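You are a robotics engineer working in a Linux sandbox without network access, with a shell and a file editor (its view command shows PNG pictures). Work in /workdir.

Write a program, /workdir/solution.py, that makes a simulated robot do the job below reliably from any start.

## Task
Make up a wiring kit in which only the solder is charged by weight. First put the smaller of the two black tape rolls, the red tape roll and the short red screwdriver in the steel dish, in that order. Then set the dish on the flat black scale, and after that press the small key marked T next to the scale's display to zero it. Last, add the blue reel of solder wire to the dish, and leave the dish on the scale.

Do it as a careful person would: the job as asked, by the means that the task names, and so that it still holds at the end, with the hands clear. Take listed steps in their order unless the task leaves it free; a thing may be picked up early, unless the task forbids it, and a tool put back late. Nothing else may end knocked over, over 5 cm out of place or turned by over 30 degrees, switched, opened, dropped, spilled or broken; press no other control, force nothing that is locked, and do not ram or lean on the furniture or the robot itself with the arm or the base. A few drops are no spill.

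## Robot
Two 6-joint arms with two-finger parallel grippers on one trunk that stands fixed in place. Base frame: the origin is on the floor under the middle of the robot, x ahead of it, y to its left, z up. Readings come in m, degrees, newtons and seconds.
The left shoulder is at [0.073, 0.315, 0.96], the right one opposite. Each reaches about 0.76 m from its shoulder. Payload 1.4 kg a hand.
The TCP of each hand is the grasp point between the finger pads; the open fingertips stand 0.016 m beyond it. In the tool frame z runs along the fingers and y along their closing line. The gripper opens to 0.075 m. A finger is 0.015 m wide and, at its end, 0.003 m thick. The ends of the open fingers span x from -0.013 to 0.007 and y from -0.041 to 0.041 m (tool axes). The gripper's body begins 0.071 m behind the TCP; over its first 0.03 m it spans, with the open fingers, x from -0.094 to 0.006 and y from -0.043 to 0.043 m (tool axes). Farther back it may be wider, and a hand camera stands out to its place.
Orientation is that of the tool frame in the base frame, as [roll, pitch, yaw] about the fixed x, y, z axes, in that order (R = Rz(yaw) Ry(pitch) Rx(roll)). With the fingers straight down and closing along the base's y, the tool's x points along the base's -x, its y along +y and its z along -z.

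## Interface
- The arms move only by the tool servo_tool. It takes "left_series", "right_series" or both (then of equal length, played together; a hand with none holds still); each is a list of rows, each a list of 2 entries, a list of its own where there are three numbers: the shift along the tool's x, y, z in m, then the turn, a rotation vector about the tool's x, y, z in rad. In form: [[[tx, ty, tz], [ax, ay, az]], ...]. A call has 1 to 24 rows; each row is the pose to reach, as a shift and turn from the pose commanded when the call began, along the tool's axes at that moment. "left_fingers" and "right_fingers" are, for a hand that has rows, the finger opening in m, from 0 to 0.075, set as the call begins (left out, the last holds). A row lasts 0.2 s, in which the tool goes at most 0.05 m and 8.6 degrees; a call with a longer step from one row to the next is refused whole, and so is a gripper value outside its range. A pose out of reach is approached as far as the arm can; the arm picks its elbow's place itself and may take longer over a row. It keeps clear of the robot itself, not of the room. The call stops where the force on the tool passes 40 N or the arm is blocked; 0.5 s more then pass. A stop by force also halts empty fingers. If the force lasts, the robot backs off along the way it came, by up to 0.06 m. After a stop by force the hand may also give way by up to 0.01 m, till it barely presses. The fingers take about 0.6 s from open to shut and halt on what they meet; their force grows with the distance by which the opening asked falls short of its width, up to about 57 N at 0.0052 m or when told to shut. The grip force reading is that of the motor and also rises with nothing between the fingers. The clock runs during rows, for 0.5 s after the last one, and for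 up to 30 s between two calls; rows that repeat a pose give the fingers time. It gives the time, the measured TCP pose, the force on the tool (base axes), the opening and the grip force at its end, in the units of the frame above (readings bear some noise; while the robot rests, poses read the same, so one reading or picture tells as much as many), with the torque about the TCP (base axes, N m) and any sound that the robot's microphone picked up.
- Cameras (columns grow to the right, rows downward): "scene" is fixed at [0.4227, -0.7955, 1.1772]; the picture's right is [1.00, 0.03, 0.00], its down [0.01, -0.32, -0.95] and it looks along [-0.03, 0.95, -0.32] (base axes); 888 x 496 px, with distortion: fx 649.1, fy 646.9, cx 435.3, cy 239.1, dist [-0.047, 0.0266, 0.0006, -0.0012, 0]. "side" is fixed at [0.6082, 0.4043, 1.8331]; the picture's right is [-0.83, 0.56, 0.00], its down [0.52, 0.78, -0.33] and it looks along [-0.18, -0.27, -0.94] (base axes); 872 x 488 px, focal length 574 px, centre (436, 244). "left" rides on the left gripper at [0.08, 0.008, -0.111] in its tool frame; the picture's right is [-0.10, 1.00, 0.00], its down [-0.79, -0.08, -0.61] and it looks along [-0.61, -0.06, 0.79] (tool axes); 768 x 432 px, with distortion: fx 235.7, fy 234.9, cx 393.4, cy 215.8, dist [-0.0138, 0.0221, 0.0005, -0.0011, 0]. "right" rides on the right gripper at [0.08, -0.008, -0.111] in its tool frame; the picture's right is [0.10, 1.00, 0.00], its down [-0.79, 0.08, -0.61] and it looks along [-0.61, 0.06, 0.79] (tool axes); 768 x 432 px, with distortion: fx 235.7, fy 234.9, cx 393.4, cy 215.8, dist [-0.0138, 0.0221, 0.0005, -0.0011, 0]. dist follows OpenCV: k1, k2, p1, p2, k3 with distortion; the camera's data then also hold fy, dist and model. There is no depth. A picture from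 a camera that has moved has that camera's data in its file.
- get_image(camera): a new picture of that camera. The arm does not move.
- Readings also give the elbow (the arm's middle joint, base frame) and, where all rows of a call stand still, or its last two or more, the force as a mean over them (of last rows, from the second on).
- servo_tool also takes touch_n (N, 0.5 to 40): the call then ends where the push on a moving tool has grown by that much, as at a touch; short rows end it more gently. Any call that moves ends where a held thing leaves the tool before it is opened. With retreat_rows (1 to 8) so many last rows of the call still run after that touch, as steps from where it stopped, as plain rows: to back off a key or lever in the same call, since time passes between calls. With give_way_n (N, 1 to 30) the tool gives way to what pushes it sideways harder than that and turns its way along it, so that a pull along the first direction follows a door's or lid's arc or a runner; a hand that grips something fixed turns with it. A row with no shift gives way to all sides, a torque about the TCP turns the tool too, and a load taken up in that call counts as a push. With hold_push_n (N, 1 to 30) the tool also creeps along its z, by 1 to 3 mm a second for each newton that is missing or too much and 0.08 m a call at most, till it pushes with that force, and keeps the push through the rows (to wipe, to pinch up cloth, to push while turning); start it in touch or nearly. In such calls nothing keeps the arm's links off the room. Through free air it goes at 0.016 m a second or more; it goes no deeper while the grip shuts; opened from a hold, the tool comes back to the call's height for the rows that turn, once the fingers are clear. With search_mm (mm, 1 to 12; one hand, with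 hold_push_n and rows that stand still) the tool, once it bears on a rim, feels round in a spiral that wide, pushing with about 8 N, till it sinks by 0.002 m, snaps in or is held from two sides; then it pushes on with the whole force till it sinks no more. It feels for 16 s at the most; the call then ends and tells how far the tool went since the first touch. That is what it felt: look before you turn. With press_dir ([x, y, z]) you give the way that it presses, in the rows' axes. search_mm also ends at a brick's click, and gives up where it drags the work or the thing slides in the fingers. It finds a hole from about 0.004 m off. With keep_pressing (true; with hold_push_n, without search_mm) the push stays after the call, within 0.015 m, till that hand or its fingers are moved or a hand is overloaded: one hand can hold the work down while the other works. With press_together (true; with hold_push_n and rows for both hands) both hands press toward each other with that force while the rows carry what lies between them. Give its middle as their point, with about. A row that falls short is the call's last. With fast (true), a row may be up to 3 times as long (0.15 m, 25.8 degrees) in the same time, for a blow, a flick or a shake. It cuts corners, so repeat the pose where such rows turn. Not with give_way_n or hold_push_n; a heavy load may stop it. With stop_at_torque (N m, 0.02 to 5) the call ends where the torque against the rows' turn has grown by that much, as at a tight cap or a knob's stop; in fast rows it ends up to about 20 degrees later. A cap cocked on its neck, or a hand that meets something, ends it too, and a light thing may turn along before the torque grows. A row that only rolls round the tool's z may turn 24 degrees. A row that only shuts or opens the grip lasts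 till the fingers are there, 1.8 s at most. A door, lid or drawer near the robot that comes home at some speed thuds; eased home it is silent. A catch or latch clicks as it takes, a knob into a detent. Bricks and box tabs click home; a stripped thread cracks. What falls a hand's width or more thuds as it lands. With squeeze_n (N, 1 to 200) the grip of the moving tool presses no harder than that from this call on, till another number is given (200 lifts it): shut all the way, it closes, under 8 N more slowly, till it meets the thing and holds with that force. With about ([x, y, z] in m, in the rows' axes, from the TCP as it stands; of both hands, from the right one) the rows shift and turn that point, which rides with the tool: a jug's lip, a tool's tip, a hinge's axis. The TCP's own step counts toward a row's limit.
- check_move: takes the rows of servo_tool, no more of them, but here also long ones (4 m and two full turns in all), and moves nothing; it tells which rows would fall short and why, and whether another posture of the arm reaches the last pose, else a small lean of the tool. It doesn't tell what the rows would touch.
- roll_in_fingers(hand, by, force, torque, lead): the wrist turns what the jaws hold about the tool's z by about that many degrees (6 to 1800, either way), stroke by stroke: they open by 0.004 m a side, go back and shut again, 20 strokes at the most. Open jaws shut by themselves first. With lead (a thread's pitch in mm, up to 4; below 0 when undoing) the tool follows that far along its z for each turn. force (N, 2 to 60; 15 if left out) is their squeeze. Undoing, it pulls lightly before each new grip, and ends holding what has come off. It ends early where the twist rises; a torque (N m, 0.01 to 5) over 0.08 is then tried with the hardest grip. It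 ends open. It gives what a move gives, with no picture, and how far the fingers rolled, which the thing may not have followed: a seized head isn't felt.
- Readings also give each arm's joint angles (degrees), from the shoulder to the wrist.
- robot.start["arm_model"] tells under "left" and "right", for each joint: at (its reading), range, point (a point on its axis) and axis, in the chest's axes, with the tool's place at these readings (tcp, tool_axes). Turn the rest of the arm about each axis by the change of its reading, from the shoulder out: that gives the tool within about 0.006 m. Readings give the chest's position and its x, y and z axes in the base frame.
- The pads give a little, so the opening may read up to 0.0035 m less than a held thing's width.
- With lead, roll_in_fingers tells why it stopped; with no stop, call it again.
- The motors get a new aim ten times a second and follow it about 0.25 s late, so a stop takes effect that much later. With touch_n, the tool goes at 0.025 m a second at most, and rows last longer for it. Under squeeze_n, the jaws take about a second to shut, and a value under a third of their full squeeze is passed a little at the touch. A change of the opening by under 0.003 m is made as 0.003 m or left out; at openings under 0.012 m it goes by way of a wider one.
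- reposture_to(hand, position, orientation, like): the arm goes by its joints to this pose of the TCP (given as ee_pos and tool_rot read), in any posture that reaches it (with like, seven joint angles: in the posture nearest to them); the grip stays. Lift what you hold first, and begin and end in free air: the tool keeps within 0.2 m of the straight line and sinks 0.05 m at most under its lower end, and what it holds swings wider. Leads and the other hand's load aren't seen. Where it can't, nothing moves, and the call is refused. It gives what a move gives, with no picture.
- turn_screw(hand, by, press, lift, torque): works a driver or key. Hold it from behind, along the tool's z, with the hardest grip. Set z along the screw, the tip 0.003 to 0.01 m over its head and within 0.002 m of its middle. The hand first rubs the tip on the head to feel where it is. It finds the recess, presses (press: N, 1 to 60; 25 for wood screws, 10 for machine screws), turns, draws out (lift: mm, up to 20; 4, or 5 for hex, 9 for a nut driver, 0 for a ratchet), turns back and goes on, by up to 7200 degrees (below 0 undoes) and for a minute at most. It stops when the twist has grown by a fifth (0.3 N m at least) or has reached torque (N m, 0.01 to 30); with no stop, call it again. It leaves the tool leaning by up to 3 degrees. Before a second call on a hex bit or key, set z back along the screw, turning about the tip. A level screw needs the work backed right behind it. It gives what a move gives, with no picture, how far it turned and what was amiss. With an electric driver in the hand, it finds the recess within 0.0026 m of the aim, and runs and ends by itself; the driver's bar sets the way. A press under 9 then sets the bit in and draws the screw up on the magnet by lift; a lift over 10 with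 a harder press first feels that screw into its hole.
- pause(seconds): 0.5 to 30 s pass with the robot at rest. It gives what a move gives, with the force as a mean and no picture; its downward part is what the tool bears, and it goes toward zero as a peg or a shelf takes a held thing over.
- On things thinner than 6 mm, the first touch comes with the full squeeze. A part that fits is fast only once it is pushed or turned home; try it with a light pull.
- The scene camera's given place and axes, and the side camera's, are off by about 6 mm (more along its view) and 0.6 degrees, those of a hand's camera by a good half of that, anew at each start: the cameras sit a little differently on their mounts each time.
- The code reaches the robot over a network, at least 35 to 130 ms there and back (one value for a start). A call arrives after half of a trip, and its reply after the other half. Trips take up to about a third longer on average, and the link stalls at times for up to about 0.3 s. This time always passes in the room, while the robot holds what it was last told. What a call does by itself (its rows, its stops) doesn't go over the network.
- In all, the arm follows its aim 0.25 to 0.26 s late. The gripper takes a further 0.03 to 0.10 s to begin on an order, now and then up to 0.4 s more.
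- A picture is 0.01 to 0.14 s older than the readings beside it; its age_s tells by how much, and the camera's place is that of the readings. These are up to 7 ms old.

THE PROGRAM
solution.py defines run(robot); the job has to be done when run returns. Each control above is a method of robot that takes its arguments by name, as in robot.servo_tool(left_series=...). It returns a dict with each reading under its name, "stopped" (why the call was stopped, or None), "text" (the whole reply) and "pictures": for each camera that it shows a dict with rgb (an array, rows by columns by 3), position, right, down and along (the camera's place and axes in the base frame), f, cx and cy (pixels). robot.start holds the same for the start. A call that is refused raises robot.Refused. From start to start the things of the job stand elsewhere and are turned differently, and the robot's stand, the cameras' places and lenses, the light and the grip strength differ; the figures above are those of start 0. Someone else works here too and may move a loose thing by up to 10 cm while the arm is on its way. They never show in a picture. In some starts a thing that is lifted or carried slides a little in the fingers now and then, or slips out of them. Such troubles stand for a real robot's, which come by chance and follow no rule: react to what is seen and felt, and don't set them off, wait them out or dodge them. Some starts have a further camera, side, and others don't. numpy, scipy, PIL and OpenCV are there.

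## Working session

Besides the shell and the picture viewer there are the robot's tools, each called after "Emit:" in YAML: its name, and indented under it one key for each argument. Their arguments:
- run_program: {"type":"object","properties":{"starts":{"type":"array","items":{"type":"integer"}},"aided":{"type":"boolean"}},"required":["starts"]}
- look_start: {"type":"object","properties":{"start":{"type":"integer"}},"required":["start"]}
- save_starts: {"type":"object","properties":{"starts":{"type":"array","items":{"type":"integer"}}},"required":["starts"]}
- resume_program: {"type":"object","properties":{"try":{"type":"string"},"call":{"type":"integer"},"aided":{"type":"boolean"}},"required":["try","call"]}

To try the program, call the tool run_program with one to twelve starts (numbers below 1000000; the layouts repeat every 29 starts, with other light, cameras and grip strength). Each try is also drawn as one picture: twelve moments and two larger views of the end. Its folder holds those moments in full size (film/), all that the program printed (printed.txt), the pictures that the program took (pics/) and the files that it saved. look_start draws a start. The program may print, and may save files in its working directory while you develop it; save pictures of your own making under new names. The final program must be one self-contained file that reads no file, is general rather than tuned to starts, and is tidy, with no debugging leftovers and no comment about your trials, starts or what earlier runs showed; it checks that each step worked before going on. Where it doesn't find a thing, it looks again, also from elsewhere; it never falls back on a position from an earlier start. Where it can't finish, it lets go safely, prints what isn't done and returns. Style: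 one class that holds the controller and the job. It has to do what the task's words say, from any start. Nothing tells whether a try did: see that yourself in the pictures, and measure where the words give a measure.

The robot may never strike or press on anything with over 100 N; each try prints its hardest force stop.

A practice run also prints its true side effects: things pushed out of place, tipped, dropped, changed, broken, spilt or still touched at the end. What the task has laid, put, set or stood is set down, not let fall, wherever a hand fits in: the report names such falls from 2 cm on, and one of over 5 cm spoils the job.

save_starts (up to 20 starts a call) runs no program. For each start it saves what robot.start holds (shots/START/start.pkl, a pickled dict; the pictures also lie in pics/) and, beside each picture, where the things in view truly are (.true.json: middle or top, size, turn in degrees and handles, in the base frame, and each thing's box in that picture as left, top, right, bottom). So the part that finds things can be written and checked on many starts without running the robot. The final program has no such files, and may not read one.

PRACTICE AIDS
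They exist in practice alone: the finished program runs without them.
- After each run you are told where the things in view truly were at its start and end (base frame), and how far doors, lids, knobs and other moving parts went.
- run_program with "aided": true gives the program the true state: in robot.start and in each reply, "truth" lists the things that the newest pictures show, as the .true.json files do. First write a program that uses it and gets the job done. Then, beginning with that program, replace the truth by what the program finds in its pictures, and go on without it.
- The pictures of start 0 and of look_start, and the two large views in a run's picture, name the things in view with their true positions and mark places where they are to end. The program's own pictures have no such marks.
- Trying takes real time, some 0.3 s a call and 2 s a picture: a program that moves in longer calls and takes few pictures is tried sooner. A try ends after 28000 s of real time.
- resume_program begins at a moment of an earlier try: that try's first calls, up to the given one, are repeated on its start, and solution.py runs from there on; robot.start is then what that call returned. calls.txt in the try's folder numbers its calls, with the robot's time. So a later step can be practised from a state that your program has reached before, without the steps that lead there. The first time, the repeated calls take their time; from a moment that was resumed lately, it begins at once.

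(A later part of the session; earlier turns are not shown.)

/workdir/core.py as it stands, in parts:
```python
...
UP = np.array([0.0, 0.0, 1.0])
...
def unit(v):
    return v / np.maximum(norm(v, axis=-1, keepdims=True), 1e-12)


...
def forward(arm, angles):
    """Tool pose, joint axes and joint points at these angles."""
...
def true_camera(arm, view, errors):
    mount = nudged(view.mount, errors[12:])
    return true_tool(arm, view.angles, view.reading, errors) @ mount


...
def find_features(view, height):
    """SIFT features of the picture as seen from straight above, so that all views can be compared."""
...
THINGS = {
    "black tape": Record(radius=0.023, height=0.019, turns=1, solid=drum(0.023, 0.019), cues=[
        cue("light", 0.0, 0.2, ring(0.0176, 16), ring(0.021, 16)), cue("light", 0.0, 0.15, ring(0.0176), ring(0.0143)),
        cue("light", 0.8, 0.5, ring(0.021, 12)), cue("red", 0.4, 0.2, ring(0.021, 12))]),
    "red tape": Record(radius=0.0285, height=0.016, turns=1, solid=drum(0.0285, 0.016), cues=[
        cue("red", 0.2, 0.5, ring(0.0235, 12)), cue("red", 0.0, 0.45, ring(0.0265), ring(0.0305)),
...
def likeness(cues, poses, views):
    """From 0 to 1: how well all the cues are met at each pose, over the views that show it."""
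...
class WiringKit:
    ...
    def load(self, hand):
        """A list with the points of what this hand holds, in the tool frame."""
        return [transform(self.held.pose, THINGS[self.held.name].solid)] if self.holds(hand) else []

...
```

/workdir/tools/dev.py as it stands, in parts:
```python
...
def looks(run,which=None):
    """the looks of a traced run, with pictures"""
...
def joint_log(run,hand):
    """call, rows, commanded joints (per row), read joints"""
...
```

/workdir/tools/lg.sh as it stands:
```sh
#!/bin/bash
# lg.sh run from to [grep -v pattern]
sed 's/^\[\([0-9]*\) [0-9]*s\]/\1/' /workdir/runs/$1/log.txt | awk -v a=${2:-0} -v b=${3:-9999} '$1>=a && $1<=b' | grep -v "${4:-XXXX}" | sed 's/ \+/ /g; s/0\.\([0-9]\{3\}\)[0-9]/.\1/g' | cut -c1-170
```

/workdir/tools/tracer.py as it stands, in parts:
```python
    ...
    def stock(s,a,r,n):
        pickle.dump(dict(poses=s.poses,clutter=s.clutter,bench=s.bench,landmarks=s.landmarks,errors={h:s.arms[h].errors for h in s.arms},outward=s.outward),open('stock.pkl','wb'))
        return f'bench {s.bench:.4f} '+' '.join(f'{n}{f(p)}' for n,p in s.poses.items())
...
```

```bash
cd /workdir; tools/lg.sh 010_start19 115 160 'fingers\|>find\|>appr\|settle\|confirm' | cut -c1-130; python3 - <<'E'
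import sys; sys.path[:0]=['/workdir/tools']
from dev import *
J,arm=joint_log('010_start0','left'); W=looks('010_start0',[19]); h=W[0].held
for b in J:
    if 192<=b.call<=206:
        P,ax,pt=forward(arm,np.radians(b.q)); c=(P@h.pose)[:3,3]-0.028*UP
        tau=np.cross(c-pt,-3.9*UP); tau=(tau*ax).sum(1)
        print(b.call,'tau',np.round(tau*10),'pred',-np.degrees(tau/[80,80,80,10,10,10]),'lag',b.c[-1]-b.q)
for run,ids in (('010_start0',[11,12,13,14,20]),('010_start19',None)):
  S=pickle.load(open(f'runs/{run}/stock.pkl','rb')); marks=S['landmarks']
  for v in looks(run,ids):
    if ids is None and v.n<9: continue
    exp=true_camera(arm,v,v.errors); found=find_features(v,v.bench)
    towards = unit(marks.points - exp[:3, 3]) @ exp[:3, :3]; out=[]
    for gate in (0.06,0.15):
        lk=(found.looks @ marks.looks.T) * (found.rays @ towards.T > np.cos(gate)); al=lk.max(1)>0.9
        d=found.rays[al]-towards[lk.argmax(1)[al]]; out.append((al.sum(),np.degrees(np.median(d,axis=0))[:2] if al.any() else None))
    print(run,v.n,len(found.rays),v.support,out,np.degrees(v.angles),[round(float(likeness([c],v.poses['screwdriver'][None],[v])[0]),2) for c in THINGS['screwdriver'].cues])
E
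```

```text
115 travel left (.688,.315,.817 h4 lean36 tilt5) -> n=1 off=[-0.6 0.8 1.6]
118 look left -> #8 res=[-1.7 0.5 -1.9 0. 0.1 0. ]
118 refine screwdriver [.690,.315,.765 y9 t0,0] 0.50 shift [-1.5 0.6 0. ]
120 travel left (.671,.334,.894 h91 lean15 tilt24) -> n=2 off=[ 4.2 -2.4 10.6]
121 look left -> #9 res=[-0. -0. -0. -0. 0. 0.]
121 search screwdriver [.725,.327,.785 y5 t0,0] 0.83 views 1
123 travel left (.665,.307,.894 h-88 lean15 tilt-24) -> n=2 off=[-1.7 1.7 -7.7]
124 look left -> #10 res=[-0. 0.3 -1.6 0. 0. 0. ]
124 search screwdriver [.576,.388,.771 y13 t0,0] 0.70 views 2
124 find left screwdriver -> <2> [.576,.388,.771 y13 t0,0]
124 plan_grasp screwdriver -> left (.573,.387,.778 h18 lean33 tilt5) .047 
126 travel left (.573,.387,.823 h18 lean33 tilt5) -> n=2 off=[ 0.9 -2.9 6.1]
129 look left -> #11 res=[-0.4 -2.5 0.1 -0.1 0. -0.2]
129 refine screwdriver [.571,.383,.771 y13 t0,0] 0.18 shift [-5.3 -4.7 0. ]
130 travel left (.596,.448,.894 h10 lean30 tilt-21) -> n=1 off=[-2.5 0.5 3.5]
131 look left -> #12 res=[-0. -0.2 0.1 -0. -0. 0. ]
131 search screwdriver [.667,.325,.785 y10 t0,0] 0.70 views 1
133 travel left (.647,.385,.894 h92 lean0 tilt25) -> n=2 off=[ 0.3 -1.4 5.8]
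134 look left -> #13 res=[-0.4 -2. -1. -0.2 0.1 -0.2]
134 search screwdriver [.688,.314,.765 y10 t0,0] 0.79 views 2
134 find left screwdriver -> <2> [.688,.314,.765 y10 t0,0]
134 plan_grasp screwdriver -> left (.686,.315,.772 h10 lean33 tilt10) .047 
135 travel left (.686,.315,.817 h10 lean33 tilt10) -> n=1 off=[4.5 3.1 9.6]
138 look left -> #14 res=[-3.1 1. -2.6 0. 0.3 0.1]
138 refine screwdriver [.690,.314,.765 y10 t0,0] 0.45 shift [1.6 0.6 0. ]
140 travel left (.668,.294,.894 h-89 lean30 tilt-21) -> n=2 off=[2.9 2.5 6. ]
141 look left -> #15 res=[0. 0. 0. 0. 0. 0.]
141 search screwdriver [.713,.311,.785 y10 t0,0] 0.88 views 1
143 travel left (.693,.331,.894 h61 lean30 tilt21) -> n=2 off=[-2.8 -0.7 -3. ]
144 look left -> #16 res=[-0.5 -0.4 -1.9 -0.1 0.1 -0.1]
144 search screwdriver [.569,.358,.771 y31 t0,0] 0.66 views 2
144 find left screwdriver -> <2> [.569,.358,.771 y31 t0,0]
144 plan_grasp screwdriver -> left (.569,.358,.778 h36 lean15 tilt6) .047 
145 travel left (.569,.358,.823 h36 lean15 tilt6) -> n=1 off=[ 0.2 -0.6 3.5]
148 look left -> #17 res=[ 0.6 -1.7 -1.4 0.1 0. -0.2]
148 refine screwdriver [.571,.359,.771 y31 t0,0] 0.42 shift [1.4 1. 0. ]
149 travel left (.629,.338,.894 h37 lean15 tilt24) -> n=1 off=[1. 2.3 2.9]
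150 look left -> #18 res=[-4.3 0.7 -6.8 -0.1 0.8 0.2]
150 search screwdriver [.690,.314,.768 y10 t0,0] 0.75 views 1
151 travel left (.670,.334,.894 h91 lean15 tilt24) -> n=1 off=[-0.6 1.4 4.4]
152 look left -> #19 res=[-3.4 -0.4 -1.2 -0.1 0.2 0.2]
152 search screwdriver [.695,.316,.762 y7 t0,0] 0.82 views 2
152 find left screwdriver -> <2> [.695,.316,.762 y7 t0,0]
152 approach RAISED the screwdriver does not stay in its place
152 pick RAISED the screwdriver does not stay in its place
152 put_in_dish RAISED the screwdriver does not stay in its place
152 Traceback (most recent call last):
192 tau [ 0. 12. 13.  5. -2.  0.] pred [-0.  -0.9 -0.9 -3.   1.2 -0.2] lag [ 0.1 -1.1 -1.1 -2.9  0.5 -0. ]
194 tau [ 0. 11. 13.  4. -3.  0.] pred [-0.  -0.8 -1.  -2.2  1.8 -0.2] lag [ 0.  -0.4 -1.3 -2.5  2.  -0. ]
195 tau [ 0. 17. 13.  3. -4.  1.] pred [-0.  -1.2 -0.9 -1.7  2.4 -0.3] lag [ 0.3 -0.9 -0.7 -1.7  3.   0.1]
196 tau [ 0. 22. 13.  3. -4.  1.] pred [-0.  -1.6 -0.9 -1.7  2.5 -0.3] lag [-0.1 -0.6 -1.6 -1.9  2.9 -0.9]
198 tau [ 0. 22. 14.  4. -3.  0.] pred [-0.  -1.6 -1.  -2.4  1.6 -0.2] lag [-0.3 -2.8 -0.4 -2.3  0.9 -0.6]
200 tau [ 0. 21. 13.  3. -3.  0.] pred [-0.  -1.5 -0.9 -1.9  1.5 -0.1] lag [-0.  -2.6 -1.4 -1.2  1.2  0.1]
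202 tau [ 0. 22. 14.  5. -3.  1.] pred [-0.  -1.6 -1.  -2.8  1.7 -0.3] lag [ 0.3 -0.8 -0.3 -3.5  2.3  0.3]
204 tau [ 0. 23. 15.  5. -3.  1.] pred [-0.  -1.6 -1.1 -3.   1.8 -0.3] lag [ 0.4 -1.1 -0.5 -3.8  2.4 -0.2]
205 tau [ 0. 23. 15.  6. -3.  1.] pred [-0.  -1.6 -1.1 -3.2  1.8 -0.4] lag [ 0.3 -0.7 -0.4 -3.7  2.3 -0.2]
206 tau [ 0. 23. 15.  5. -3.  1.] pred [-0.  -1.6 -1.1 -3.1  1.8 -0.4] lag [ 0.2 -0.7 -0.4 -3.5  2.1 -0.1]
010_start0 11 1032 4 [(np.int64(5), array([-0.1,  1.2])), (np.int64(6), array([-0.3,  1.2]))] [-0.2 75.4 23.9 44.8 92.9 14.1] [0.64, 0.3, 0.23, 0.73, 0.4, 0.27, 0.56, 0.74]
010_start0 12 1177 0 [(np.int64(9), array([2.2, 0.5])), (np.int64(23), array([ 1. , -1.3]))] [ -2.4  65.1  25.6  61.8  60.6 -91.9] [0.76, 0.92, 0.57, 0.31, 0.42, 0.21, 0.12, 0.5]
010_start0 13 1587 19 [(np.int64(25), array([0.5, 0.6])), (np.int64(31), array([0.6, 0.6]))] [  6.6  62.6  36.5  41.3  98.6 -32.8] [0.81, 0.86, 0.91, 0.91, 0.77, 0.67, 0.66, 0.88]
010_start0 14 1355 7 [(np.int64(11), array([0.3, 1.3])), (np.int64(11), array([0.3, 1.3]))] [-2.7 77.4 18.5 47.3 82.   8.6] [0.77, 0.39, 0.26, 0.77, 0.46, 0.2, 0.65, 0.56]
010_start0 20 318 0 [(np.int64(1), array([ 0.7, -0.2])), (np.int64(3), array([ 0.7, -0.2]))] [ 64.   63.7  40.5  62.2 102.3 -46.8] [0.13, 0.13, 0.13, 0.13, 0.13, 0.13, 0.13, 0.13]
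010_start19 9 966 0 [(np.int64(1), array([-1.3,  2.8])), (np.int64(12), array([-5.6,  3.4]))] [ -1.   65.4  23.9  59.8 105.6  88.1] [0.02, 0.3, 0.02, 0.02, 0.11, 0.13, 0.14, 0.16]
010_start19 10 1154 20 [(np.int64(31), array([0.2, 0.2])), (np.int64(39), array([0.2, 0.2]))] [  1.6  60.3  37.5  54.   77.9 -87.5] [0.87, 0.92, 0.93, 0.92, 0.74, 0.85, 0.46, 0.85]
010_start19 11 806 4 [(np.int64(10), array([0.4, 0. ])), (np.int64(12), array([0.5, 0. ]))] [-8.6 41.1 87.6 14.8 90.9 10.1] [0.24, 0.01, 0.9, 0.01, 0.23, 0.43, 0.13, 0.27]
010_start19 12 1058 29 [(np.int64(47), array([ 0. , -0.1])), (np.int64(57), array([ 0. , -0.1]))] [ -6.3  47.1  61.8  35.5 114.2 -11. ] [0.43, 0.02, 0.84, 0.01, 0.32, 0.38, 0.06, 0.5]
010_start19 13 1055 18 [(np.int64(36), array([-0.2,  0.5])), (np.int64(41), array([-0.2,  0.5]))] [-11.2  58.1  39.9  53.3  87.7  79.7] [0.14, 0.02, 0.61, 0.01, 0.21, 0.07, 0.03, 0.76]
010_start19 14 964 9 [(np.int64(16), array([-0.6,  1.1])), (np.int64(19), array([-0.5,  1.2]))] [-1.8 74.1 26.7 41.3 85.4 11.9] [0.55, 0.32, 0.21, 0.61, 0.5, 0.33, 0.36, 0.79]
010_start19 15 1015 0 [(np.int64(0), None), (np.int64(14), array([6.4, 2.2]))] [ -1.7  66.5  23.3  61.4  61.  -92.2] [0.02, 0.24, 0.02, 0.01, 0.13, 0.12, 0.12, 0.13]
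010_start19 16 924 19 [(np.int64(28), array([-0.2,  0.4])), (np.int64(33), array([-0.2,  0.4]))] [ -0.5  61.8  36.3  42.6 105.2  61. ] [0.81, 0.91, 0.5, 0.87, 0.54, 0.52, 0.42, 0.9]
010_start19 17 1181 12 [(np.int64(17), array([0.4, 0.4])), (np.int64(25), array([0.4, 0.4]))] [-6.  53.6 59.8 47.3 93.9 28.7] [0.47, 0.31, 0.79, 0.15, 0.31, 0.33, 0.49, 0.51]
010_start19 18 1558 41 [(np.int64(60), array([-1.3,  1.4])), (np.int64(67), array([-1.3,  1.4]))] [-8.5 60.3 35.1 55.2 77.2 33. ] [0.47, 0.26, 0.82, 0.02, 0.13, 0.25, 0.46, 0.12]
010_start19 19 962 9 [(np.int64(23), array([-1. ,  0.1])), (np.int64(28), array([-1. ,  0.1]))] [ -1.4  65.   24.6  60.1 105.3  87.8] [0.26, 0.69, 0.85, 0.61, 0.18, 0.31, 0.07, 0.49]
```

```bash
cd /workdir; ls; wc -l src/*.py tools/*.py exp/*.py; cat src/0_head.py src/a_geometry.py
```

```text
build.py
core.py
exp
pics
runs
shots
solution.py
src
start0
tools
view
   44 src/0_head.py
  138 src/a_geometry.py
  139 src/b_camera.py
  197 src/c_things.py
  182 src/f_motion.py
  153 src/g_plan.py
  156 src/h_job.py
  102 tools/ba.py
   10 tools/calls.py
   14 tools/crops.py
   84 tools/dev.py
   23 tools/fr.py
   26 tools/geo.py
   44 tools/hook.py
   40 tools/kin.py
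    4 tools/lk.py
   15 tools/mont.py
   67 tools/reg.py
   13 tools/summ.py
   11 tools/tips.py
   63 tools/tracer.py
   26 exp/e1.py
    3 exp/e2.py
 1554 total
"""Make up a wiring kit: fill the dish, set it on the scale, zero the scale, add the solder."""
from types import SimpleNamespace as Record

import cv2
import numpy as np
from numpy.linalg import norm
from scipy import ndimage, sparse
from scipy.spatial import KDTree
from scipy.spatial.distance import cdist
from scipy.spatial.transform import Rotation

# The robot. Lengths are in metres.
SIDES = {"left": 1, "right": -1}
JOINTS = [0, 1, 3, 4, 5, 6]                     # the readings' third angle belongs to no joint
STRAIGHT_ELBOW = np.radians(14)
OPEN = 0.075
FINGERTIPS = np.array([[0.006, -0.039, 0.016], [0.006, 0.039, 0.016]])      # as the hand's camera sees them, open
FINGER = [(0.016, -0.004, 0.003), (-0.004, -0.02, 0.008), (-0.035, -0.046, 0.017), (-0.047, -0.085, 0.02),
          (-0.066, -0.094, 0.024)]              # sections in the tool frame: z, far side's x, thickness
FINGER_BACK = 0.006                             # x of the straight side, which faces the camera
PAD = np.array([-0.002, 0.0, 0.009])            # the point between the pads that is set on a thing's axis
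UP = np.array([0.0, 0.0, 1.0])

# Expected spreads: joint offsets, joint sag, shift and turn of the camera on its mount; one pose; one ray.
ERROR_SPREAD = np.r_[np.radians([2.5] * 6 + [8] * 6), [0.004] * 3, np.radians([0.4] * 3)]
POSE_SPREAD = np.r_[[0.001] * 3, np.radians([0.15] * 3)]
RAY_NOISE = 0.0017

# Poses of the tools above all clutter: x, y, z, heading, lean, tilt.
PARKED = {"left": (0.24, 0.47, 1.0, 30, 0, 0), "right": (0.24, -0.47, 1.0, -30, 0, 0)}
SURVEY = {"left": [(0.38, 0.44, 0.97, 0, 3, 0), (0.49, 0.40, 0.99, -65, 2, -20), (0.40, 0.30, 0.97, -75, 0, -6),
                   (0.45, 0.30, 0.97, -5, 10, 0), (0.57, 0.30, 1.01, -75, 0, -30), (0.55, 0.27, 1.01, 70, 0, 28),
                   (0.41, 0.22, 0.97, 50, 0, 8), (0.42, 0.12, 0.98, -10, 14, -10), (0.44, 0.04, 0.98, -50, 26, 0),
                   (0.36, 0.06, 0.97, -90, 5, -4)],
          "right": [(0.38, -0.36, 0.98, 15, 2, 0), (0.42, -0.28, 0.99, 70, 0, 12), (0.44, -0.22, 0.98, 0, 10, -6),
                    (0.40, -0.20, 0.97, -55, 0, -6), (0.50, -0.10, 1.01, -45, 8, -26), (0.52, -0.12, 1.01, 85, 10, 26),
                    (0.40, -0.04, 0.97, 10, 14, -8), (0.42, 0.06, 0.98, 50, 32, 0), (0.36, 0.0, 0.97, 100, 8, 12)]}
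WORKSPACE = ((0.26, -0.48), (0.86, 0.56))       # corners of the area that is searched and mapped
HOVER = 0.045                                   # above its goal, where a hand takes a last look
TRIES = 4
NOMINAL_BENCH = 0.76                            # first guess of its height, measured in the survey



# ---------------------------------------------------------------- geometry

def unit(v):
    return v / np.maximum(norm(v, axis=-1, keepdims=True), 1e-12)


def skew(v):
    return np.cross(np.eye(3), v[..., None, :])


def make_pose(rotation, position):
    """4 x 4 poses from rotation matrices and positions; both may be stacks."""
    position = np.asarray(position, float)
    pose = np.zeros(np.broadcast_shapes(rotation.shape[:-2], position.shape[:-1]) + (4, 4))
    pose[..., :3, :3], pose[..., :3, 3], pose[..., 3, 3] = rotation, position, 1
    return pose


def tool_pose(position, heading, lean=0, tilt=0):
    """Fingers down, their tips leaning out along the heading and tilted across it (degrees)."""
    angles = np.stack(np.broadcast_arrays(heading, -np.asarray(tilt), 180 - np.asarray(lean)), -1)
    rotation = Rotation.from_euler("ZXY", angles.reshape(-1, 3), degrees=True).as_matrix()
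    return make_pose(rotation.reshape(angles.shape + (3,)), position)


def level_pose(position, turn=0):
    return tool_pose(position, turn, lean=180)


def shifted(pose, shift):
    return make_pose(pose[..., :3, :3], pose[..., :3, 3] + shift)


def difference(pose, other):
    """Shift and turn (base axes) that lead from other to pose."""
    turn = pose[..., :3, :3] @ np.swapaxes(other[..., :3, :3], -1, -2)
    turn = Rotation.from_matrix(turn.reshape(-1, 3, 3)).as_rotvec().reshape(turn.shape[:-1])
    return np.concatenate([pose[..., :3, 3] - other[..., :3, 3], turn], -1)


def nudged(pose, step):
    """The pose after a shift and turn as difference() gives them."""
    turn = Rotation.from_rotvec(step[..., 3:].reshape(-1, 3)).as_matrix()
    turn = turn.reshape(step.shape[:-1] + (3, 3))
    return make_pose(turn @ pose[..., :3, :3], pose[..., :3, 3] + step[..., :3])


def blend(start, end, share):
    return nudged(start, share * difference(end, start))


def transform(pose, points):
    return points @ np.swapaxes(pose[..., :3, :3], -1, -2) + pose[..., None, :3, 3]


def direction(degrees):
    angle = np.radians(degrees)
    return np.stack([np.cos(angle), np.sin(angle), np.zeros_like(angle)], -1)


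def bearing(vector):
    return np.degrees(np.arctan2(vector[..., 1], vector[..., 0]))


def wrapped(degrees):
    return (degrees + 180) % 360 - 180


def lattice(*axes):
    """All combinations of the values, one row each."""
    return np.stack(np.meshgrid(*axes, indexing="ij"), -1).reshape(-1, len(axes)).astype(float)


# -------------------------------------------------------------- kinematics

def read_arm(model, chest):
    """The six real joints of an arm as twists in the base frame."""
    points = transform(chest, np.array(model["point"])[JOINTS])
    axes = unit(np.array(model["axis"])[JOINTS] @ chest[:3, :3].T)
    twists = np.zeros((6, 4, 4))
    twists[:, :3, :3], twists[:, :3, 3] = skew(axes), np.cross(points, axes)
    tool = make_pose(Rotation.from_matrix(np.transpose(model["tool_axes"])).as_matrix(), model["tcp"])
    limits = np.radians(model["range"])[JOINTS]
    limits[2, 0] = STRAIGHT_ELBOW
    return Record(points=points, axes=axes, twists=twists, tool=chest @ tool, limits=limits,
                  zero=np.radians(model["at"])[JOINTS])


def forward(arm, angles):
    """Tool pose, joint axes and joint points at these angles."""
    pose = np.broadcast_to(np.eye(4), angles.shape[:-1] + (4, 4))
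    axes, points = [], []
    for joint, twist in enumerate(arm.twists):
        axes.append(pose[..., :3, :3] @ arm.axes[joint])
        points.append(pose[..., :3, :3] @ arm.points[joint] + pose[..., :3, 3])
        turn = (angles[..., joint] - arm.zero[joint])[..., None, None]
        pose = pose @ (np.eye(4) + np.sin(turn) * twist + (1 - np.cos(turn)) * twist @ twist)
    return pose @ arm.tool, np.stack(axes, -2), np.stack(points, -2)


def inverse(arm, poses):
    """Joint angles for the poses, and the degrees left to the nearest limit (below 0: out of reach)."""
    angles = np.zeros(poses.shape[:-2] + (6,)) + np.radians([0, 40, 80, 40, 90, 0])
    azimuth = bearing(poses[..., :3, 3] - arm.points[0])
    angles[..., 0] = np.radians(azimuth) * arm.axes[0, 2]
    angles[..., 5] = np.radians(wrapped(azimuth + 90 - bearing(poses[..., :3, 1]))) * (arm.axes[5] @ arm.tool[:3, 2])
    for _ in range(12):
        pose, axes, points = forward(arm, angles)
        error = difference(poses, pose) * [1, 1, 1, 0.2, 0.2, 0.2]
        rows = np.concatenate([np.cross(axes, pose[..., None, :3, 3] - points), 0.2 * axes], -1)
        step = np.linalg.solve(rows @ np.swapaxes(rows, -1, -2) + 1e-5 * np.eye(6), rows @ error[..., None])[..., 0]
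        step /= np.maximum(1, np.abs(step).max(-1, keepdims=True) / 0.5)
        angles = np.clip(angles + step, *arm.limits.T)
    margin = np.degrees(np.minimum(angles - arm.limits[:, 0], arm.limits[:, 1] - angles).min(-1))
    miss = norm(error, axis=-1)
    return angles, np.where(miss < 0.001, margin, -1000 * miss)


def joint_errors(arm, angles, errors):
    """How far the joints truly stand from their readings: an offset each, and sag under the arm's weight."""
    pose, axes, points = forward(arm, angles)
    forearm = 0.3 * points[..., 2, :] + 0.7 * points[..., 3, :]
    hand = 0.6 * points[..., 5, :] + 0.4 * pose[..., :3, 3]
    levers = np.stack([forearm] * 3 + [hand] * 3, -2) - points
    return errors[:6] + errors[6:12] * np.cross(axes, levers)[..., 2]


def true_tool(arm, angles, reading, errors):
    """Where the tool truly is when it reads so."""
    actual = forward(arm, angles + joint_errors(arm, angles, errors))[0]
    return actual @ np.linalg.inv(forward(arm, angles)[0]) @ reading


def true_camera(arm, view, errors):
    mount = nudged(view.mount, errors[12:])
    return true_tool(arm, view.angles, view.reading, errors) @ mount
```

```bash
cd /workdir; cat src/b_camera.py
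```

```text
# ----------------------------------------------------------------- cameras

def camera_pose(shot):
    axes = np.transpose([shot["right"], shot["down"], shot["along"]])
    return make_pose(Rotation.from_matrix(axes).as_matrix(), shot["position"])


def project(view, points):
    """Pixels of points of the base frame; far outside the picture for points behind the camera."""
    local = np.float32(view.pose[:3, :3].T @ (points.reshape(-1, 3) - view.pose[:3, 3]).T)
    x, y = np.clip(local[:2] / np.maximum(local[2], 1e-4), -3, 3)
    k1, k2, p1, p2, k3 = view.dist.tolist()
    (fx, _, cx), (_, fy, cy), _ = view.lens.tolist()
    r2 = x * x + y * y
    radial = 1 + r2 * (k1 + r2 * (k2 + r2 * k3)) + 2 * (p2 * x + p1 * y)
    return np.stack([fx * (x * radial + p2 * r2) + cx, fy * (y * radial + p1 * r2) + cy], -1).reshape(points.shape[:-1] + (2,))


def sight_lines(view, pixels):
    """Unit rays through the pixels, in the camera's axes."""
    flat = cv2.undistortPointsIter(np.array(pixels, float).reshape(-1, 1, 2), view.lens, view.dist,
                                   None, None, (cv2.TERM_CRITERIA_COUNT, 20, 0))[:, 0]
    return unit(np.c_[flat, np.ones(len(flat))])


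def sample(image, pixels):
    """The image's values at a two-dimensional array of pixels; 0 outside it."""
    return cv2.remap(image, pixels, None, cv2.INTER_LINEAR)


def plane_grid(low, high, step, height):
    """Points of a level plane; x grows along the rows and y along the columns."""
    x, y = np.meshgrid(np.arange(low[0], high[0], step), np.arange(low[1], high[1], step))
    return np.stack([x, y, np.full_like(x, height)], -1)


def gripper_parts(gap):
    """Corners of the convex parts of the gripper, in the tool frame."""
    parts = [lattice([-0.094, FINGER_BACK], [-0.05, 0.05], [-0.064, -0.095]), lattice([-0.075, 0], [-0.034, 0.034], [-0.08, -0.16])]
    for side in (-1, 1):
        sections = [lattice([far, FINGER_BACK], side * (gap / 2 + np.array([0, thick])), [z]) for z, far, thick in FINGER]
        parts += [np.concatenate(pair) for pair in zip(sections, sections[1:])]
    return parts


def clear_part(view, mount, parts):
    """Mask of the pixels that these convex parts, which ride with the tool, do not hide."""
    mask = np.ones(view.rgb.shape[:2], np.float32)
    for part in parts:
        corners = project(Record(pose=mount, lens=view.lens, dist=view.dist), part)
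        cv2.fillConvexPoly(mask, cv2.convexHull(np.int32(corners.round())), 0)
    return cv2.erode(mask, np.ones((5, 5)))


def find_fingertips(views):
    """Rays to the tips of the open fingers, which are what stays dark in all pictures of one hand."""
    view, tips = views[0], []
    for expected in project(Record(pose=view.mount, lens=view.lens, dist=view.dist), FINGERTIPS):
        left, top = expected.astype(int) - 22
        patch = np.percentile([each.rgb[top:top + 45, left:left + 45].max(2) for each in views], 80, axis=0)
        patch = cv2.resize(patch, None, fx=4, fy=4, interpolation=cv2.INTER_CUBIC)
        dark = patch < (np.percentile(patch, 3) + np.median(patch)) / 2
        labels = ndimage.label(dark)[0]
        rows, columns = np.nonzero(labels == np.bincount(labels[-1][dark[-1]], minlength=2).argmax())
        end = rows <= rows.min() + 4
        tips.append([left + (columns[end].mean() - 1.5) / 4, top + (rows[end].mean() - 1.5) / 4])
    return sight_lines(view, tips)


def find_features(view, height):
    """SIFT features of the picture as seen from straight above, so that all views can be compared."""
    centre = view.pose[:3, 3]
    above = centre[2] - height
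    step = 0.7 * above / view.lens[0, 0]
    grid = plane_grid(centre - 1.9 * above - 0.05, centre + 1.9 * above + 0.05, 10 * step, height)
    seen = grid[sample(view.clear, project(view, grid)) > 0]
    grid = plane_grid(seen.min(0), seen.max(0) + step, step, height)
    pixels = project(view, grid)
    plan = sample(cv2.cvtColor(view.rgb, cv2.COLOR_RGB2GRAY), pixels)
    usable = cv2.erode(sample(view.clear, pixels), np.ones((9, 9)))
    keys, looks = cv2.SIFT_create(2000, contrastThreshold=0.015).detectAndCompute(plan, np.uint8(usable > 0.99))
    if not keys:
        return Record(places=np.zeros((0, 3)), rays=np.zeros((0, 3)), looks=np.zeros((0, 128)))
    places = grid[0, 0] + np.array([[*np.subtract(key.pt, 0.25), 0] for key in keys]) * step
    return Record(places=places, rays=sight_lines(view, project(view, places)),
                  looks=np.sqrt(looks / looks.sum(1, keepdims=True)))


def match_features(one, other):
    """Index pairs of features that look alike and fit one motion of the camera."""
    none = np.zeros((0, 2), int)
    if min(len(one.places), len(other.places)) < 15:
        return none
    likeness = one.looks @ other.looks.T
    likeness[cdist(one.places, other.places) > 0.12] = 0
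    first, second = np.arange(len(likeness)), likeness.argmax(1)
    best, mutual = likeness.max(1), likeness.argmax(0)[second] == first
    likeness[first, second] = 0
    pairs = np.c_[first, second][mutual & (1 - best < 0.64 * (1 - likeness.max(1)))]
    if len(pairs) < 15:
        return none
    flat = [rays[:, :2] / rays[:, 2:] for rays in (one.rays[pairs[:, 0]], other.rays[pairs[:, 1]])]
    fits = cv2.findEssentialMat(*flat, np.eye(3), cv2.USAC_MAGSAC, 0.999, 0.005)[1]
    return pairs[fits.ravel() > 0] if fits is not None and fits.sum() >= 15 else none


def link_features(features):
    """For every feature, numbered through all pictures: its picture and its landmark (-1: none)."""
    starts = np.cumsum([0] + [len(found.places) for found in features])
    links = np.concatenate([match_features(features[i], features[j]) + [starts[i], starts[j]]
                            for i in range(len(features)) for j in range(i)])
    graph = sparse.coo_matrix((np.ones(len(links)), links.T), shape=(starts[-1], starts[-1]))
    group = sparse.csgraph.connected_components(graph, directed=False)[1]
    picture = np.repeat(np.arange(len(features)), np.diff(starts))
    sightings = np.bincount(group)
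    sound = (sightings > 1) & (sightings == np.bincount(np.unique(np.c_[group, picture], axis=0)[:, 0]))
    return picture, np.where(sound, np.cumsum(sound) - 1, -1)[group]


def ray_misfit(poses, rays, points):
    """Angles between rays and their points, in units of the pixel noise, with their slopes for camera and point."""
    offsets = points - poses[..., :3, 3]
    towards, seen = unit(offsets), (poses[..., :3, :3] @ rays[..., None])[..., 0]
    by_point = (np.eye(3) - towards[:, :, None] * towards[:, None, :]) / norm(offsets, axis=1)[:, None, None]
    by_camera = np.concatenate([-by_point, skew(seen)], 2)
    return (towards - seen) / RAY_NOISE, by_camera / RAY_NOISE, by_point / RAY_NOISE


def block_matrix(blocks, columns, count):
    """Sparse matrix with one block in each block row."""
    rows, height, width = blocks.shape
    return sparse.bsr_matrix((blocks, columns, np.arange(rows + 1)), shape=(rows * height, count * width)).tocsr()


def slopes(function, at):
    value = function(at)
    return value, np.transpose([(function(at + step) - value) / 1e-6 for step in 1e-6 * np.eye(len(at))])
```

```bash
cd /workdir; cat src/c_things.py
```

```text
# ------------------------------------------------------------------ things

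def ring(radius, count=24, depth=0.0):
    return radius * direction(np.arange(count) * 360 / count) - depth * UP


def patch(xs, ys):
    return lattice(xs, ys, [0])


def drum(radius, height):
    return np.concatenate([ring(share * radius, 40, depth) for share in (0.3, 0.7, 1) for depth in np.linspace(0, height, 5)])


def box_edge(half_x, half_y, corner, grow):
    """Points along the straight sides of a rectangle, moved outward by grow."""
    along = np.linspace(-1, 1, 5)
    return np.r_[patch(along * (half_x - corner), [-half_y - grow, half_y + grow]),
                 patch([-half_x - grow, half_x + grow], along * (half_y - corner))]


def handle_side(side, grow):
    """Points along one side of the screwdriver's handle, moved outward by grow."""
    along, radius = np.array(HANDLE).T
    return np.c_[along, side * (radius + grow), 0 * along]


def cue(channel, absent, present, at, against=None):
    """Evidence for a thing: a channel's value at its points, or the contrast with other points."""
    return Record(channel=channel, middle=(absent + present) / 2, half=(present - absent) / 2, count=len(at),
                  points=at if against is None else np.r_[at, against])


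# A thing's origin is the middle of its top face; for the screwdriver, the thickest place of its handle's axis,
# with x toward the blade; for the scale, the middle of its display, with x toward the key.
HANDLE = [(-0.013, 0.0105), (-0.006, 0.013), (0.002, 0.0135), (0.010, 0.012), (0.018, 0.0095), (0.028, 0.0075),
          (0.038, 0.0085)]                      # places along the screwdriver and its radius there
SHANK = [(0.048, 0.003), (0.056, 0.003), (0.064, 0.003), (0.072, 0.003)]
BUTT, FERRULE = -0.019, 0.044
SCALE_MIDDLE, SCALE_HALF = np.array([0.0, 0.0857, 0.0]), np.array([0.085, 0.11])
KEY = np.array([0.055, 0.0, 0.003])
DISH_RIM, DISH_FLOOR, DISH_DEPTH = 0.0745, 0.063, 0.028     # two radii, and from the rim down to the floor
DISH_FLARE = 20
ROLL_SIDES = {"black tape": 50, "red tape": -55}            # degrees round the dish from its far side
THINGS = {
    "black tape": Record(radius=0.023, height=0.019, turns=1, solid=drum(0.023, 0.019), cues=[
        cue("light", 0.0, 0.2, ring(0.0176, 16), ring(0.021, 16)), cue("light", 0.0, 0.15, ring(0.0176), ring(0.0143)),
        cue("light", 0.8, 0.5, ring(0.021, 12)), cue("red", 0.4, 0.2, ring(0.021, 12))]),
    "red tape": Record(radius=0.0285, height=0.016, turns=1, solid=drum(0.0285, 0.016), cues=[
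        cue("red", 0.2, 0.5, ring(0.0235, 12)), cue("red", 0.0, 0.45, ring(0.0265), ring(0.0305)),
        cue("red", 0.0, 0.45, ring(0.0215), ring(0.0172)), cue("red", 0.45, 0.25, ring(0.007, 6))]),
    "screwdriver": Record(radius=0.0135, height=0.0135, turns=24, solid=np.concatenate(
        [ring(radius, 12)[:, [2, 0, 1]] + [along, 0, 0] for along, radius in HANDLE + SHANK]), cues=[
        cue("red", 0.2, 0.5, ring(0.007, 8)),
        cue("red", 0.2, 0.5, patch([0.02, 0.028, 0.036], [-0.003, 0.003])),
        cue("red", 0.2, 0.5, patch([-0.006, 0, 0.006], [-0.009])), cue("red", 0.2, 0.5, patch([-0.006, 0, 0.006], [0.009])),
        cue("red", 0.0, 0.55, handle_side(1, -0.002), handle_side(1, 0.003)),
        cue("red", 0.0, 0.55, handle_side(-1, -0.002), handle_side(-1, 0.003)),
        cue("red", 0.0, 0.55, patch([BUTT + 0.003], [-0.003, 0.003]), patch([BUTT - 0.008], [-0.003, 0.003])),
        cue("red", 0.0, 0.55, patch([FERRULE - 0.003], [-0.003, 0.003]), patch([FERRULE + 0.007], [-0.003, 0.003]))]),
    "reel": Record(radius=0.026, height=0.028, turns=1, solid=drum(0.026, 0.028), cues=[
        cue("blue", 0.05, 0.25, ring(0.0215, 12)), cue("blue", 0.0, 0.3, ring(0.019), ring(0.015)),
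        cue("blue", 0.0, 0.3, ring(0.0245), ring(0.028)), cue("light", 0.6, 0.9, ring(0.0135, 8))]),
    "dish": Record(radius=DISH_RIM, height=0.043, turns=1, solid=np.concatenate(
        [ring(DISH_RIM + share * (DISH_FLOOR - DISH_RIM), 120, share * DISH_DEPTH) for share in np.linspace(0, 1, 8)]), cues=[
        cue("edge", 0.0, 0.08, ring(DISH_RIM)), cue("across", 0.0, 0.2, ring(DISH_RIM - 0.002, 48), ring(DISH_RIM + 0.002, 48)),
        cue("edge", 0.0, 0.05, ring(DISH_RIM, 48), ring(DISH_RIM + 0.005, 48)),
        cue("edge", 0.0, 0.08, ring(DISH_FLOOR, 36, DISH_DEPTH)), cue("colour", 0.4, 0.2, ring(0.07, 16, 0.005))]),
    "scale": Record(radius=0.0, height=0.018, turns=36, solid=SCALE_MIDDLE + patch(
        *[np.linspace(-half, half, 40) for half in SCALE_HALF]), cues=[
        cue("green", 0.0, 0.04, patch([-0.008, 0.008], [-0.008, 0.008])),
        cue("light", 0.0, 0.5, box_edge(0.03, 0.012, 0.003, -0.0012), box_edge(0.03, 0.012, 0.003, 0.0012)),
        cue("light", 0.0, 0.3, box_edge(0.03, 0.012, 0.005, -0.003), box_edge(0.03, 0.012, 0.005, 0.006)),
        cue("light", 0.8, 0.5, patch([-0.06, -0.045, 0.04, 0.07], [0.02, 0.035])),
        cue("light", 0.0, 0.25, patch([-0.003, 0, 0.003], [0.0035]) + KEY, patch([-0.003, 0, 0.003], [0.012]) + KEY)]),
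}


SCALE_OUTLINE = [cue("light", 0.0, 0.25, SCALE_MIDDLE + box_edge(*SCALE_HALF, 0.02, 0.005),
                     SCALE_MIDDLE + box_edge(*SCALE_HALF, 0.02, -0.005))]
DISPLAY_ZERO = [cue("light", 0.0, 0.1, patch([0], [0]), patch([0], [0]))]


def add_channels(view, bench):
    """Colour channels of a picture, balanced on the brightest part of the bench."""
    pixels = project(view, plane_grid(*WORKSPACE, 0.005, bench))
    colours = sample(view.rgb, pixels)[sample(view.clear, pixels) > 0.99].astype(np.float32)
    view.white = np.maximum(np.median(colours[colours.min(1) >= np.percentile(colours.min(1), 85)], axis=0), 120)
    tone = view.rgb / view.white
    red, green, blue = cv2.split(tone)
    most, least, light = tone.max(2), tone.min(2), np.sqrt(tone.mean(2))
    view.channels = {"light": light, "across": light,
                     "edge": np.hypot(cv2.Sobel(light, -1, 1, 0), cv2.Sobel(light, -1, 0, 1)) / 8,
                     "red": (red - green - 0.7 * np.abs(green - blue)) / (red + 0.12),
                     "blue": (blue - red) / (blue + 0.12), "colour": (most - least) / (most + 0.25),
                     "green": (green - (red + blue) / 2) / (green + 0.12) * (least > 0.6 * most)}


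def view_worth(offsets):
    """How much a camera at these offsets from a thing tells about it: the nearer and steeper, the more."""
    distance = norm(offsets, axis=-1)
    return np.clip(offsets[..., 2] / distance - 0.3, 0, 1) * np.minimum(0.3 / distance, 1.5) ** 2


def likeness(cues, poses, views):
    """From 0 to 1: how well all the cues are met at each pose, over the views that show it."""
    met, seen = np.zeros((2, len(cues), len(poses)))
    for view in views:
        worth = view_worth(view.pose[:3, 3] - poses[:, :3, 3])
        near = np.flatnonzero(worth > 0.1)
        for index, each in enumerate(cues if len(near) else []):
            pixels = project(view, transform(poses[near], each.points))
            value, clear = sample(view.channels[each.channel], pixels), sample(view.clear, pixels) > 0.99
            if len(each.points) > each.count:
                value, clear = value[:, :each.count] - value[:, each.count:], clear[:, :each.count] & clear[:, each.count:]
            value = np.abs(value) if each.channel == "across" else value
            met[index, near] += worth[near] * (clear * (0.5 + 0.5 * np.tanh((value - each.middle) / each.half))).mean(1)
            seen[index, near] += worth[near] * clear.mean(1)
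    return np.exp(np.log((met + 0.01) / (seen + 0.08)).mean(0))


def refine(cues, pose, views, reach):
    """Climb to the best pose nearby; reach is the first step for each part of a shift and turn."""
    random = np.random.default_rng(0)
    for shrink in (1, 1, 0.6, 0.6, 0.4, 0.25, 0.15, 0.1):
        poses = np.r_[[pose], nudged(pose, shrink * random.uniform(-1, 1, (100, 6)) * reach)]
        scores = likeness(cues, poses, views)
        pose = poses[scores.argmax()]
    return pose, scores.max()


def search(thing, views, low, high, heights):
    """The best pose for a thing within a rectangle, and its likeness there."""
    def scored(cues, poses):
        return np.concatenate([likeness(cues, part, views) for part in np.array_split(poses, len(poses) // 5000 + 1)])

    places = lattice(np.arange(low[0], high[0], 0.003), np.arange(low[1], high[1], 0.003), heights)
    places = places[np.argsort(-scored(thing.cues[:1], level_pose(places)))[:max(200, len(places) // 80)]]
    poses = level_pose(places[:, None], np.arange(thing.turns) * 360 / thing.turns).reshape(-1, 4, 4)
    scores, found = scored(thing.cues, poses), []
    for _ in range(3):
        best = poses[scores.argmax()]
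        found.append(refine(thing.cues, best, views, [0.002, 0.002, 0.003 * (len(views) > 1), 0, 0, 0.09 * (thing.turns > 1)]))
        scores[norm(difference(poses, best) * [1, 1, 1, 0, 0, 0.02], axis=1) < 0.014] = 0
    return max(found, key=lambda candidate: candidate[1])


# ----------------------------------------------------------------- clutter

def clutter_votes(view):
    """For each pixel, a little above 0 where something stands in the way and down to -1 where the bench is bare."""
    tone = view.rgb / view.white
    pale = np.clip((tone.min(2) - 0.4) / 0.2, 0, 1) * np.clip((tone.min(2) / (tone.max(2) + 1e-3) - 0.6) / 0.15, 0, 1)
    small = cv2.resize(view.rgb, None, fx=0.25, fy=0.25, interpolation=cv2.INTER_AREA)
    ground = cv2.resize(cv2.medianBlur(small, 27), view.rgb.shape[1::-1]) / view.white
    even = np.clip(2 - np.abs(np.sqrt(tone) - np.sqrt(ground)).max(2) / 0.1, 0, 1)
    bare = np.float32(np.maximum(pale, even * np.where(ground.max(2) > 0.4, 1, 0.35)))
    bare = cv2.dilate(cv2.erode(bare, np.ones((5, 5))), np.ones((3, 3)))
    return (0.2 - 1.2 * bare) * view.clear


def find_clutter(views, bench):
    """Points that fill whatever stands on the bench: the space through which no picture shows it bare."""
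    cells = np.float32(plane_grid(*WORKSPACE, 0.004, bench) + np.arange(0.004, 0.16, 0.005)[:, None, None, None] * UP)
    rows = cells.reshape(-1, cells.shape[2], 3)
    filled = sum(sample(clutter_votes(view), project(view, rows)) for view in views).reshape(cells.shape[:3]) > 0.7
    labels = ndimage.label(filled, np.ones((3, 3, 3)))[0]
    standing = np.isin(labels, labels[:6]) & (np.bincount(labels.ravel())[labels] > 20) & filled
    return cells[np.logical_or.accumulate(standing[::-1])[::-1]]


def fence_behind(scale, outward):
    """Points for a wall beyond the scale's far, outer edges; a pale wall does not show in the clutter."""
    middle = transform(scale, SCALE_MIDDLE[None])[0]
    offsets = lattice(np.arange(0.02, 0.22, 0.01), outward * np.arange(0.05, 0.22, 0.01), np.arange(0, 0.24, 0.01))
    return middle + offsets[(np.abs(offsets @ scale[:3, :2]) > SCALE_HALF + 0.005).any(1)]


def gripper_outline(gap):
    """Points on the fingers, the body and the camera, in the tool frame."""
    parts = [lattice(np.linspace(-0.094, FINGER_BACK, 6), np.linspace(-0.05, 0.05, 6), [-0.064]),
             lattice([-0.08, -0.044, -0.005], [-0.036, 0, 0.036], [-0.1, -0.14, -0.18]),
             lattice([0.066, 0.083, 0.103], [-0.025, 0, 0.025], [-0.098, -0.117, -0.136]), lattice([0.025, 0.045], [0], [-0.12])]
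    ends, fars, thicks = np.array(FINGER[::-1]).T
    for z in (0.016, 0.009, 0.002, -0.006, -0.015, -0.025, -0.036, -0.047):
        outer = gap / 2 + np.interp(z, ends, thicks)
        parts.append(lattice(np.linspace(np.interp(z, ends, fars), FINGER_BACK, 3), [-outer, outer], [z]))
    return np.concatenate(parts)


def crowding(poses, outline, obstacles, bench, margin):
    """For each pose of the tool, how far the points of its outline come within the margin of anything."""
    points = transform(poses, outline)
    distance = np.minimum(obstacles.query(points, distance_upper_bound=margin)[0], points[..., 2] - bench + 0.006)
    return (np.maximum(1 - distance / margin, 0) ** 3).sum(-1)
```

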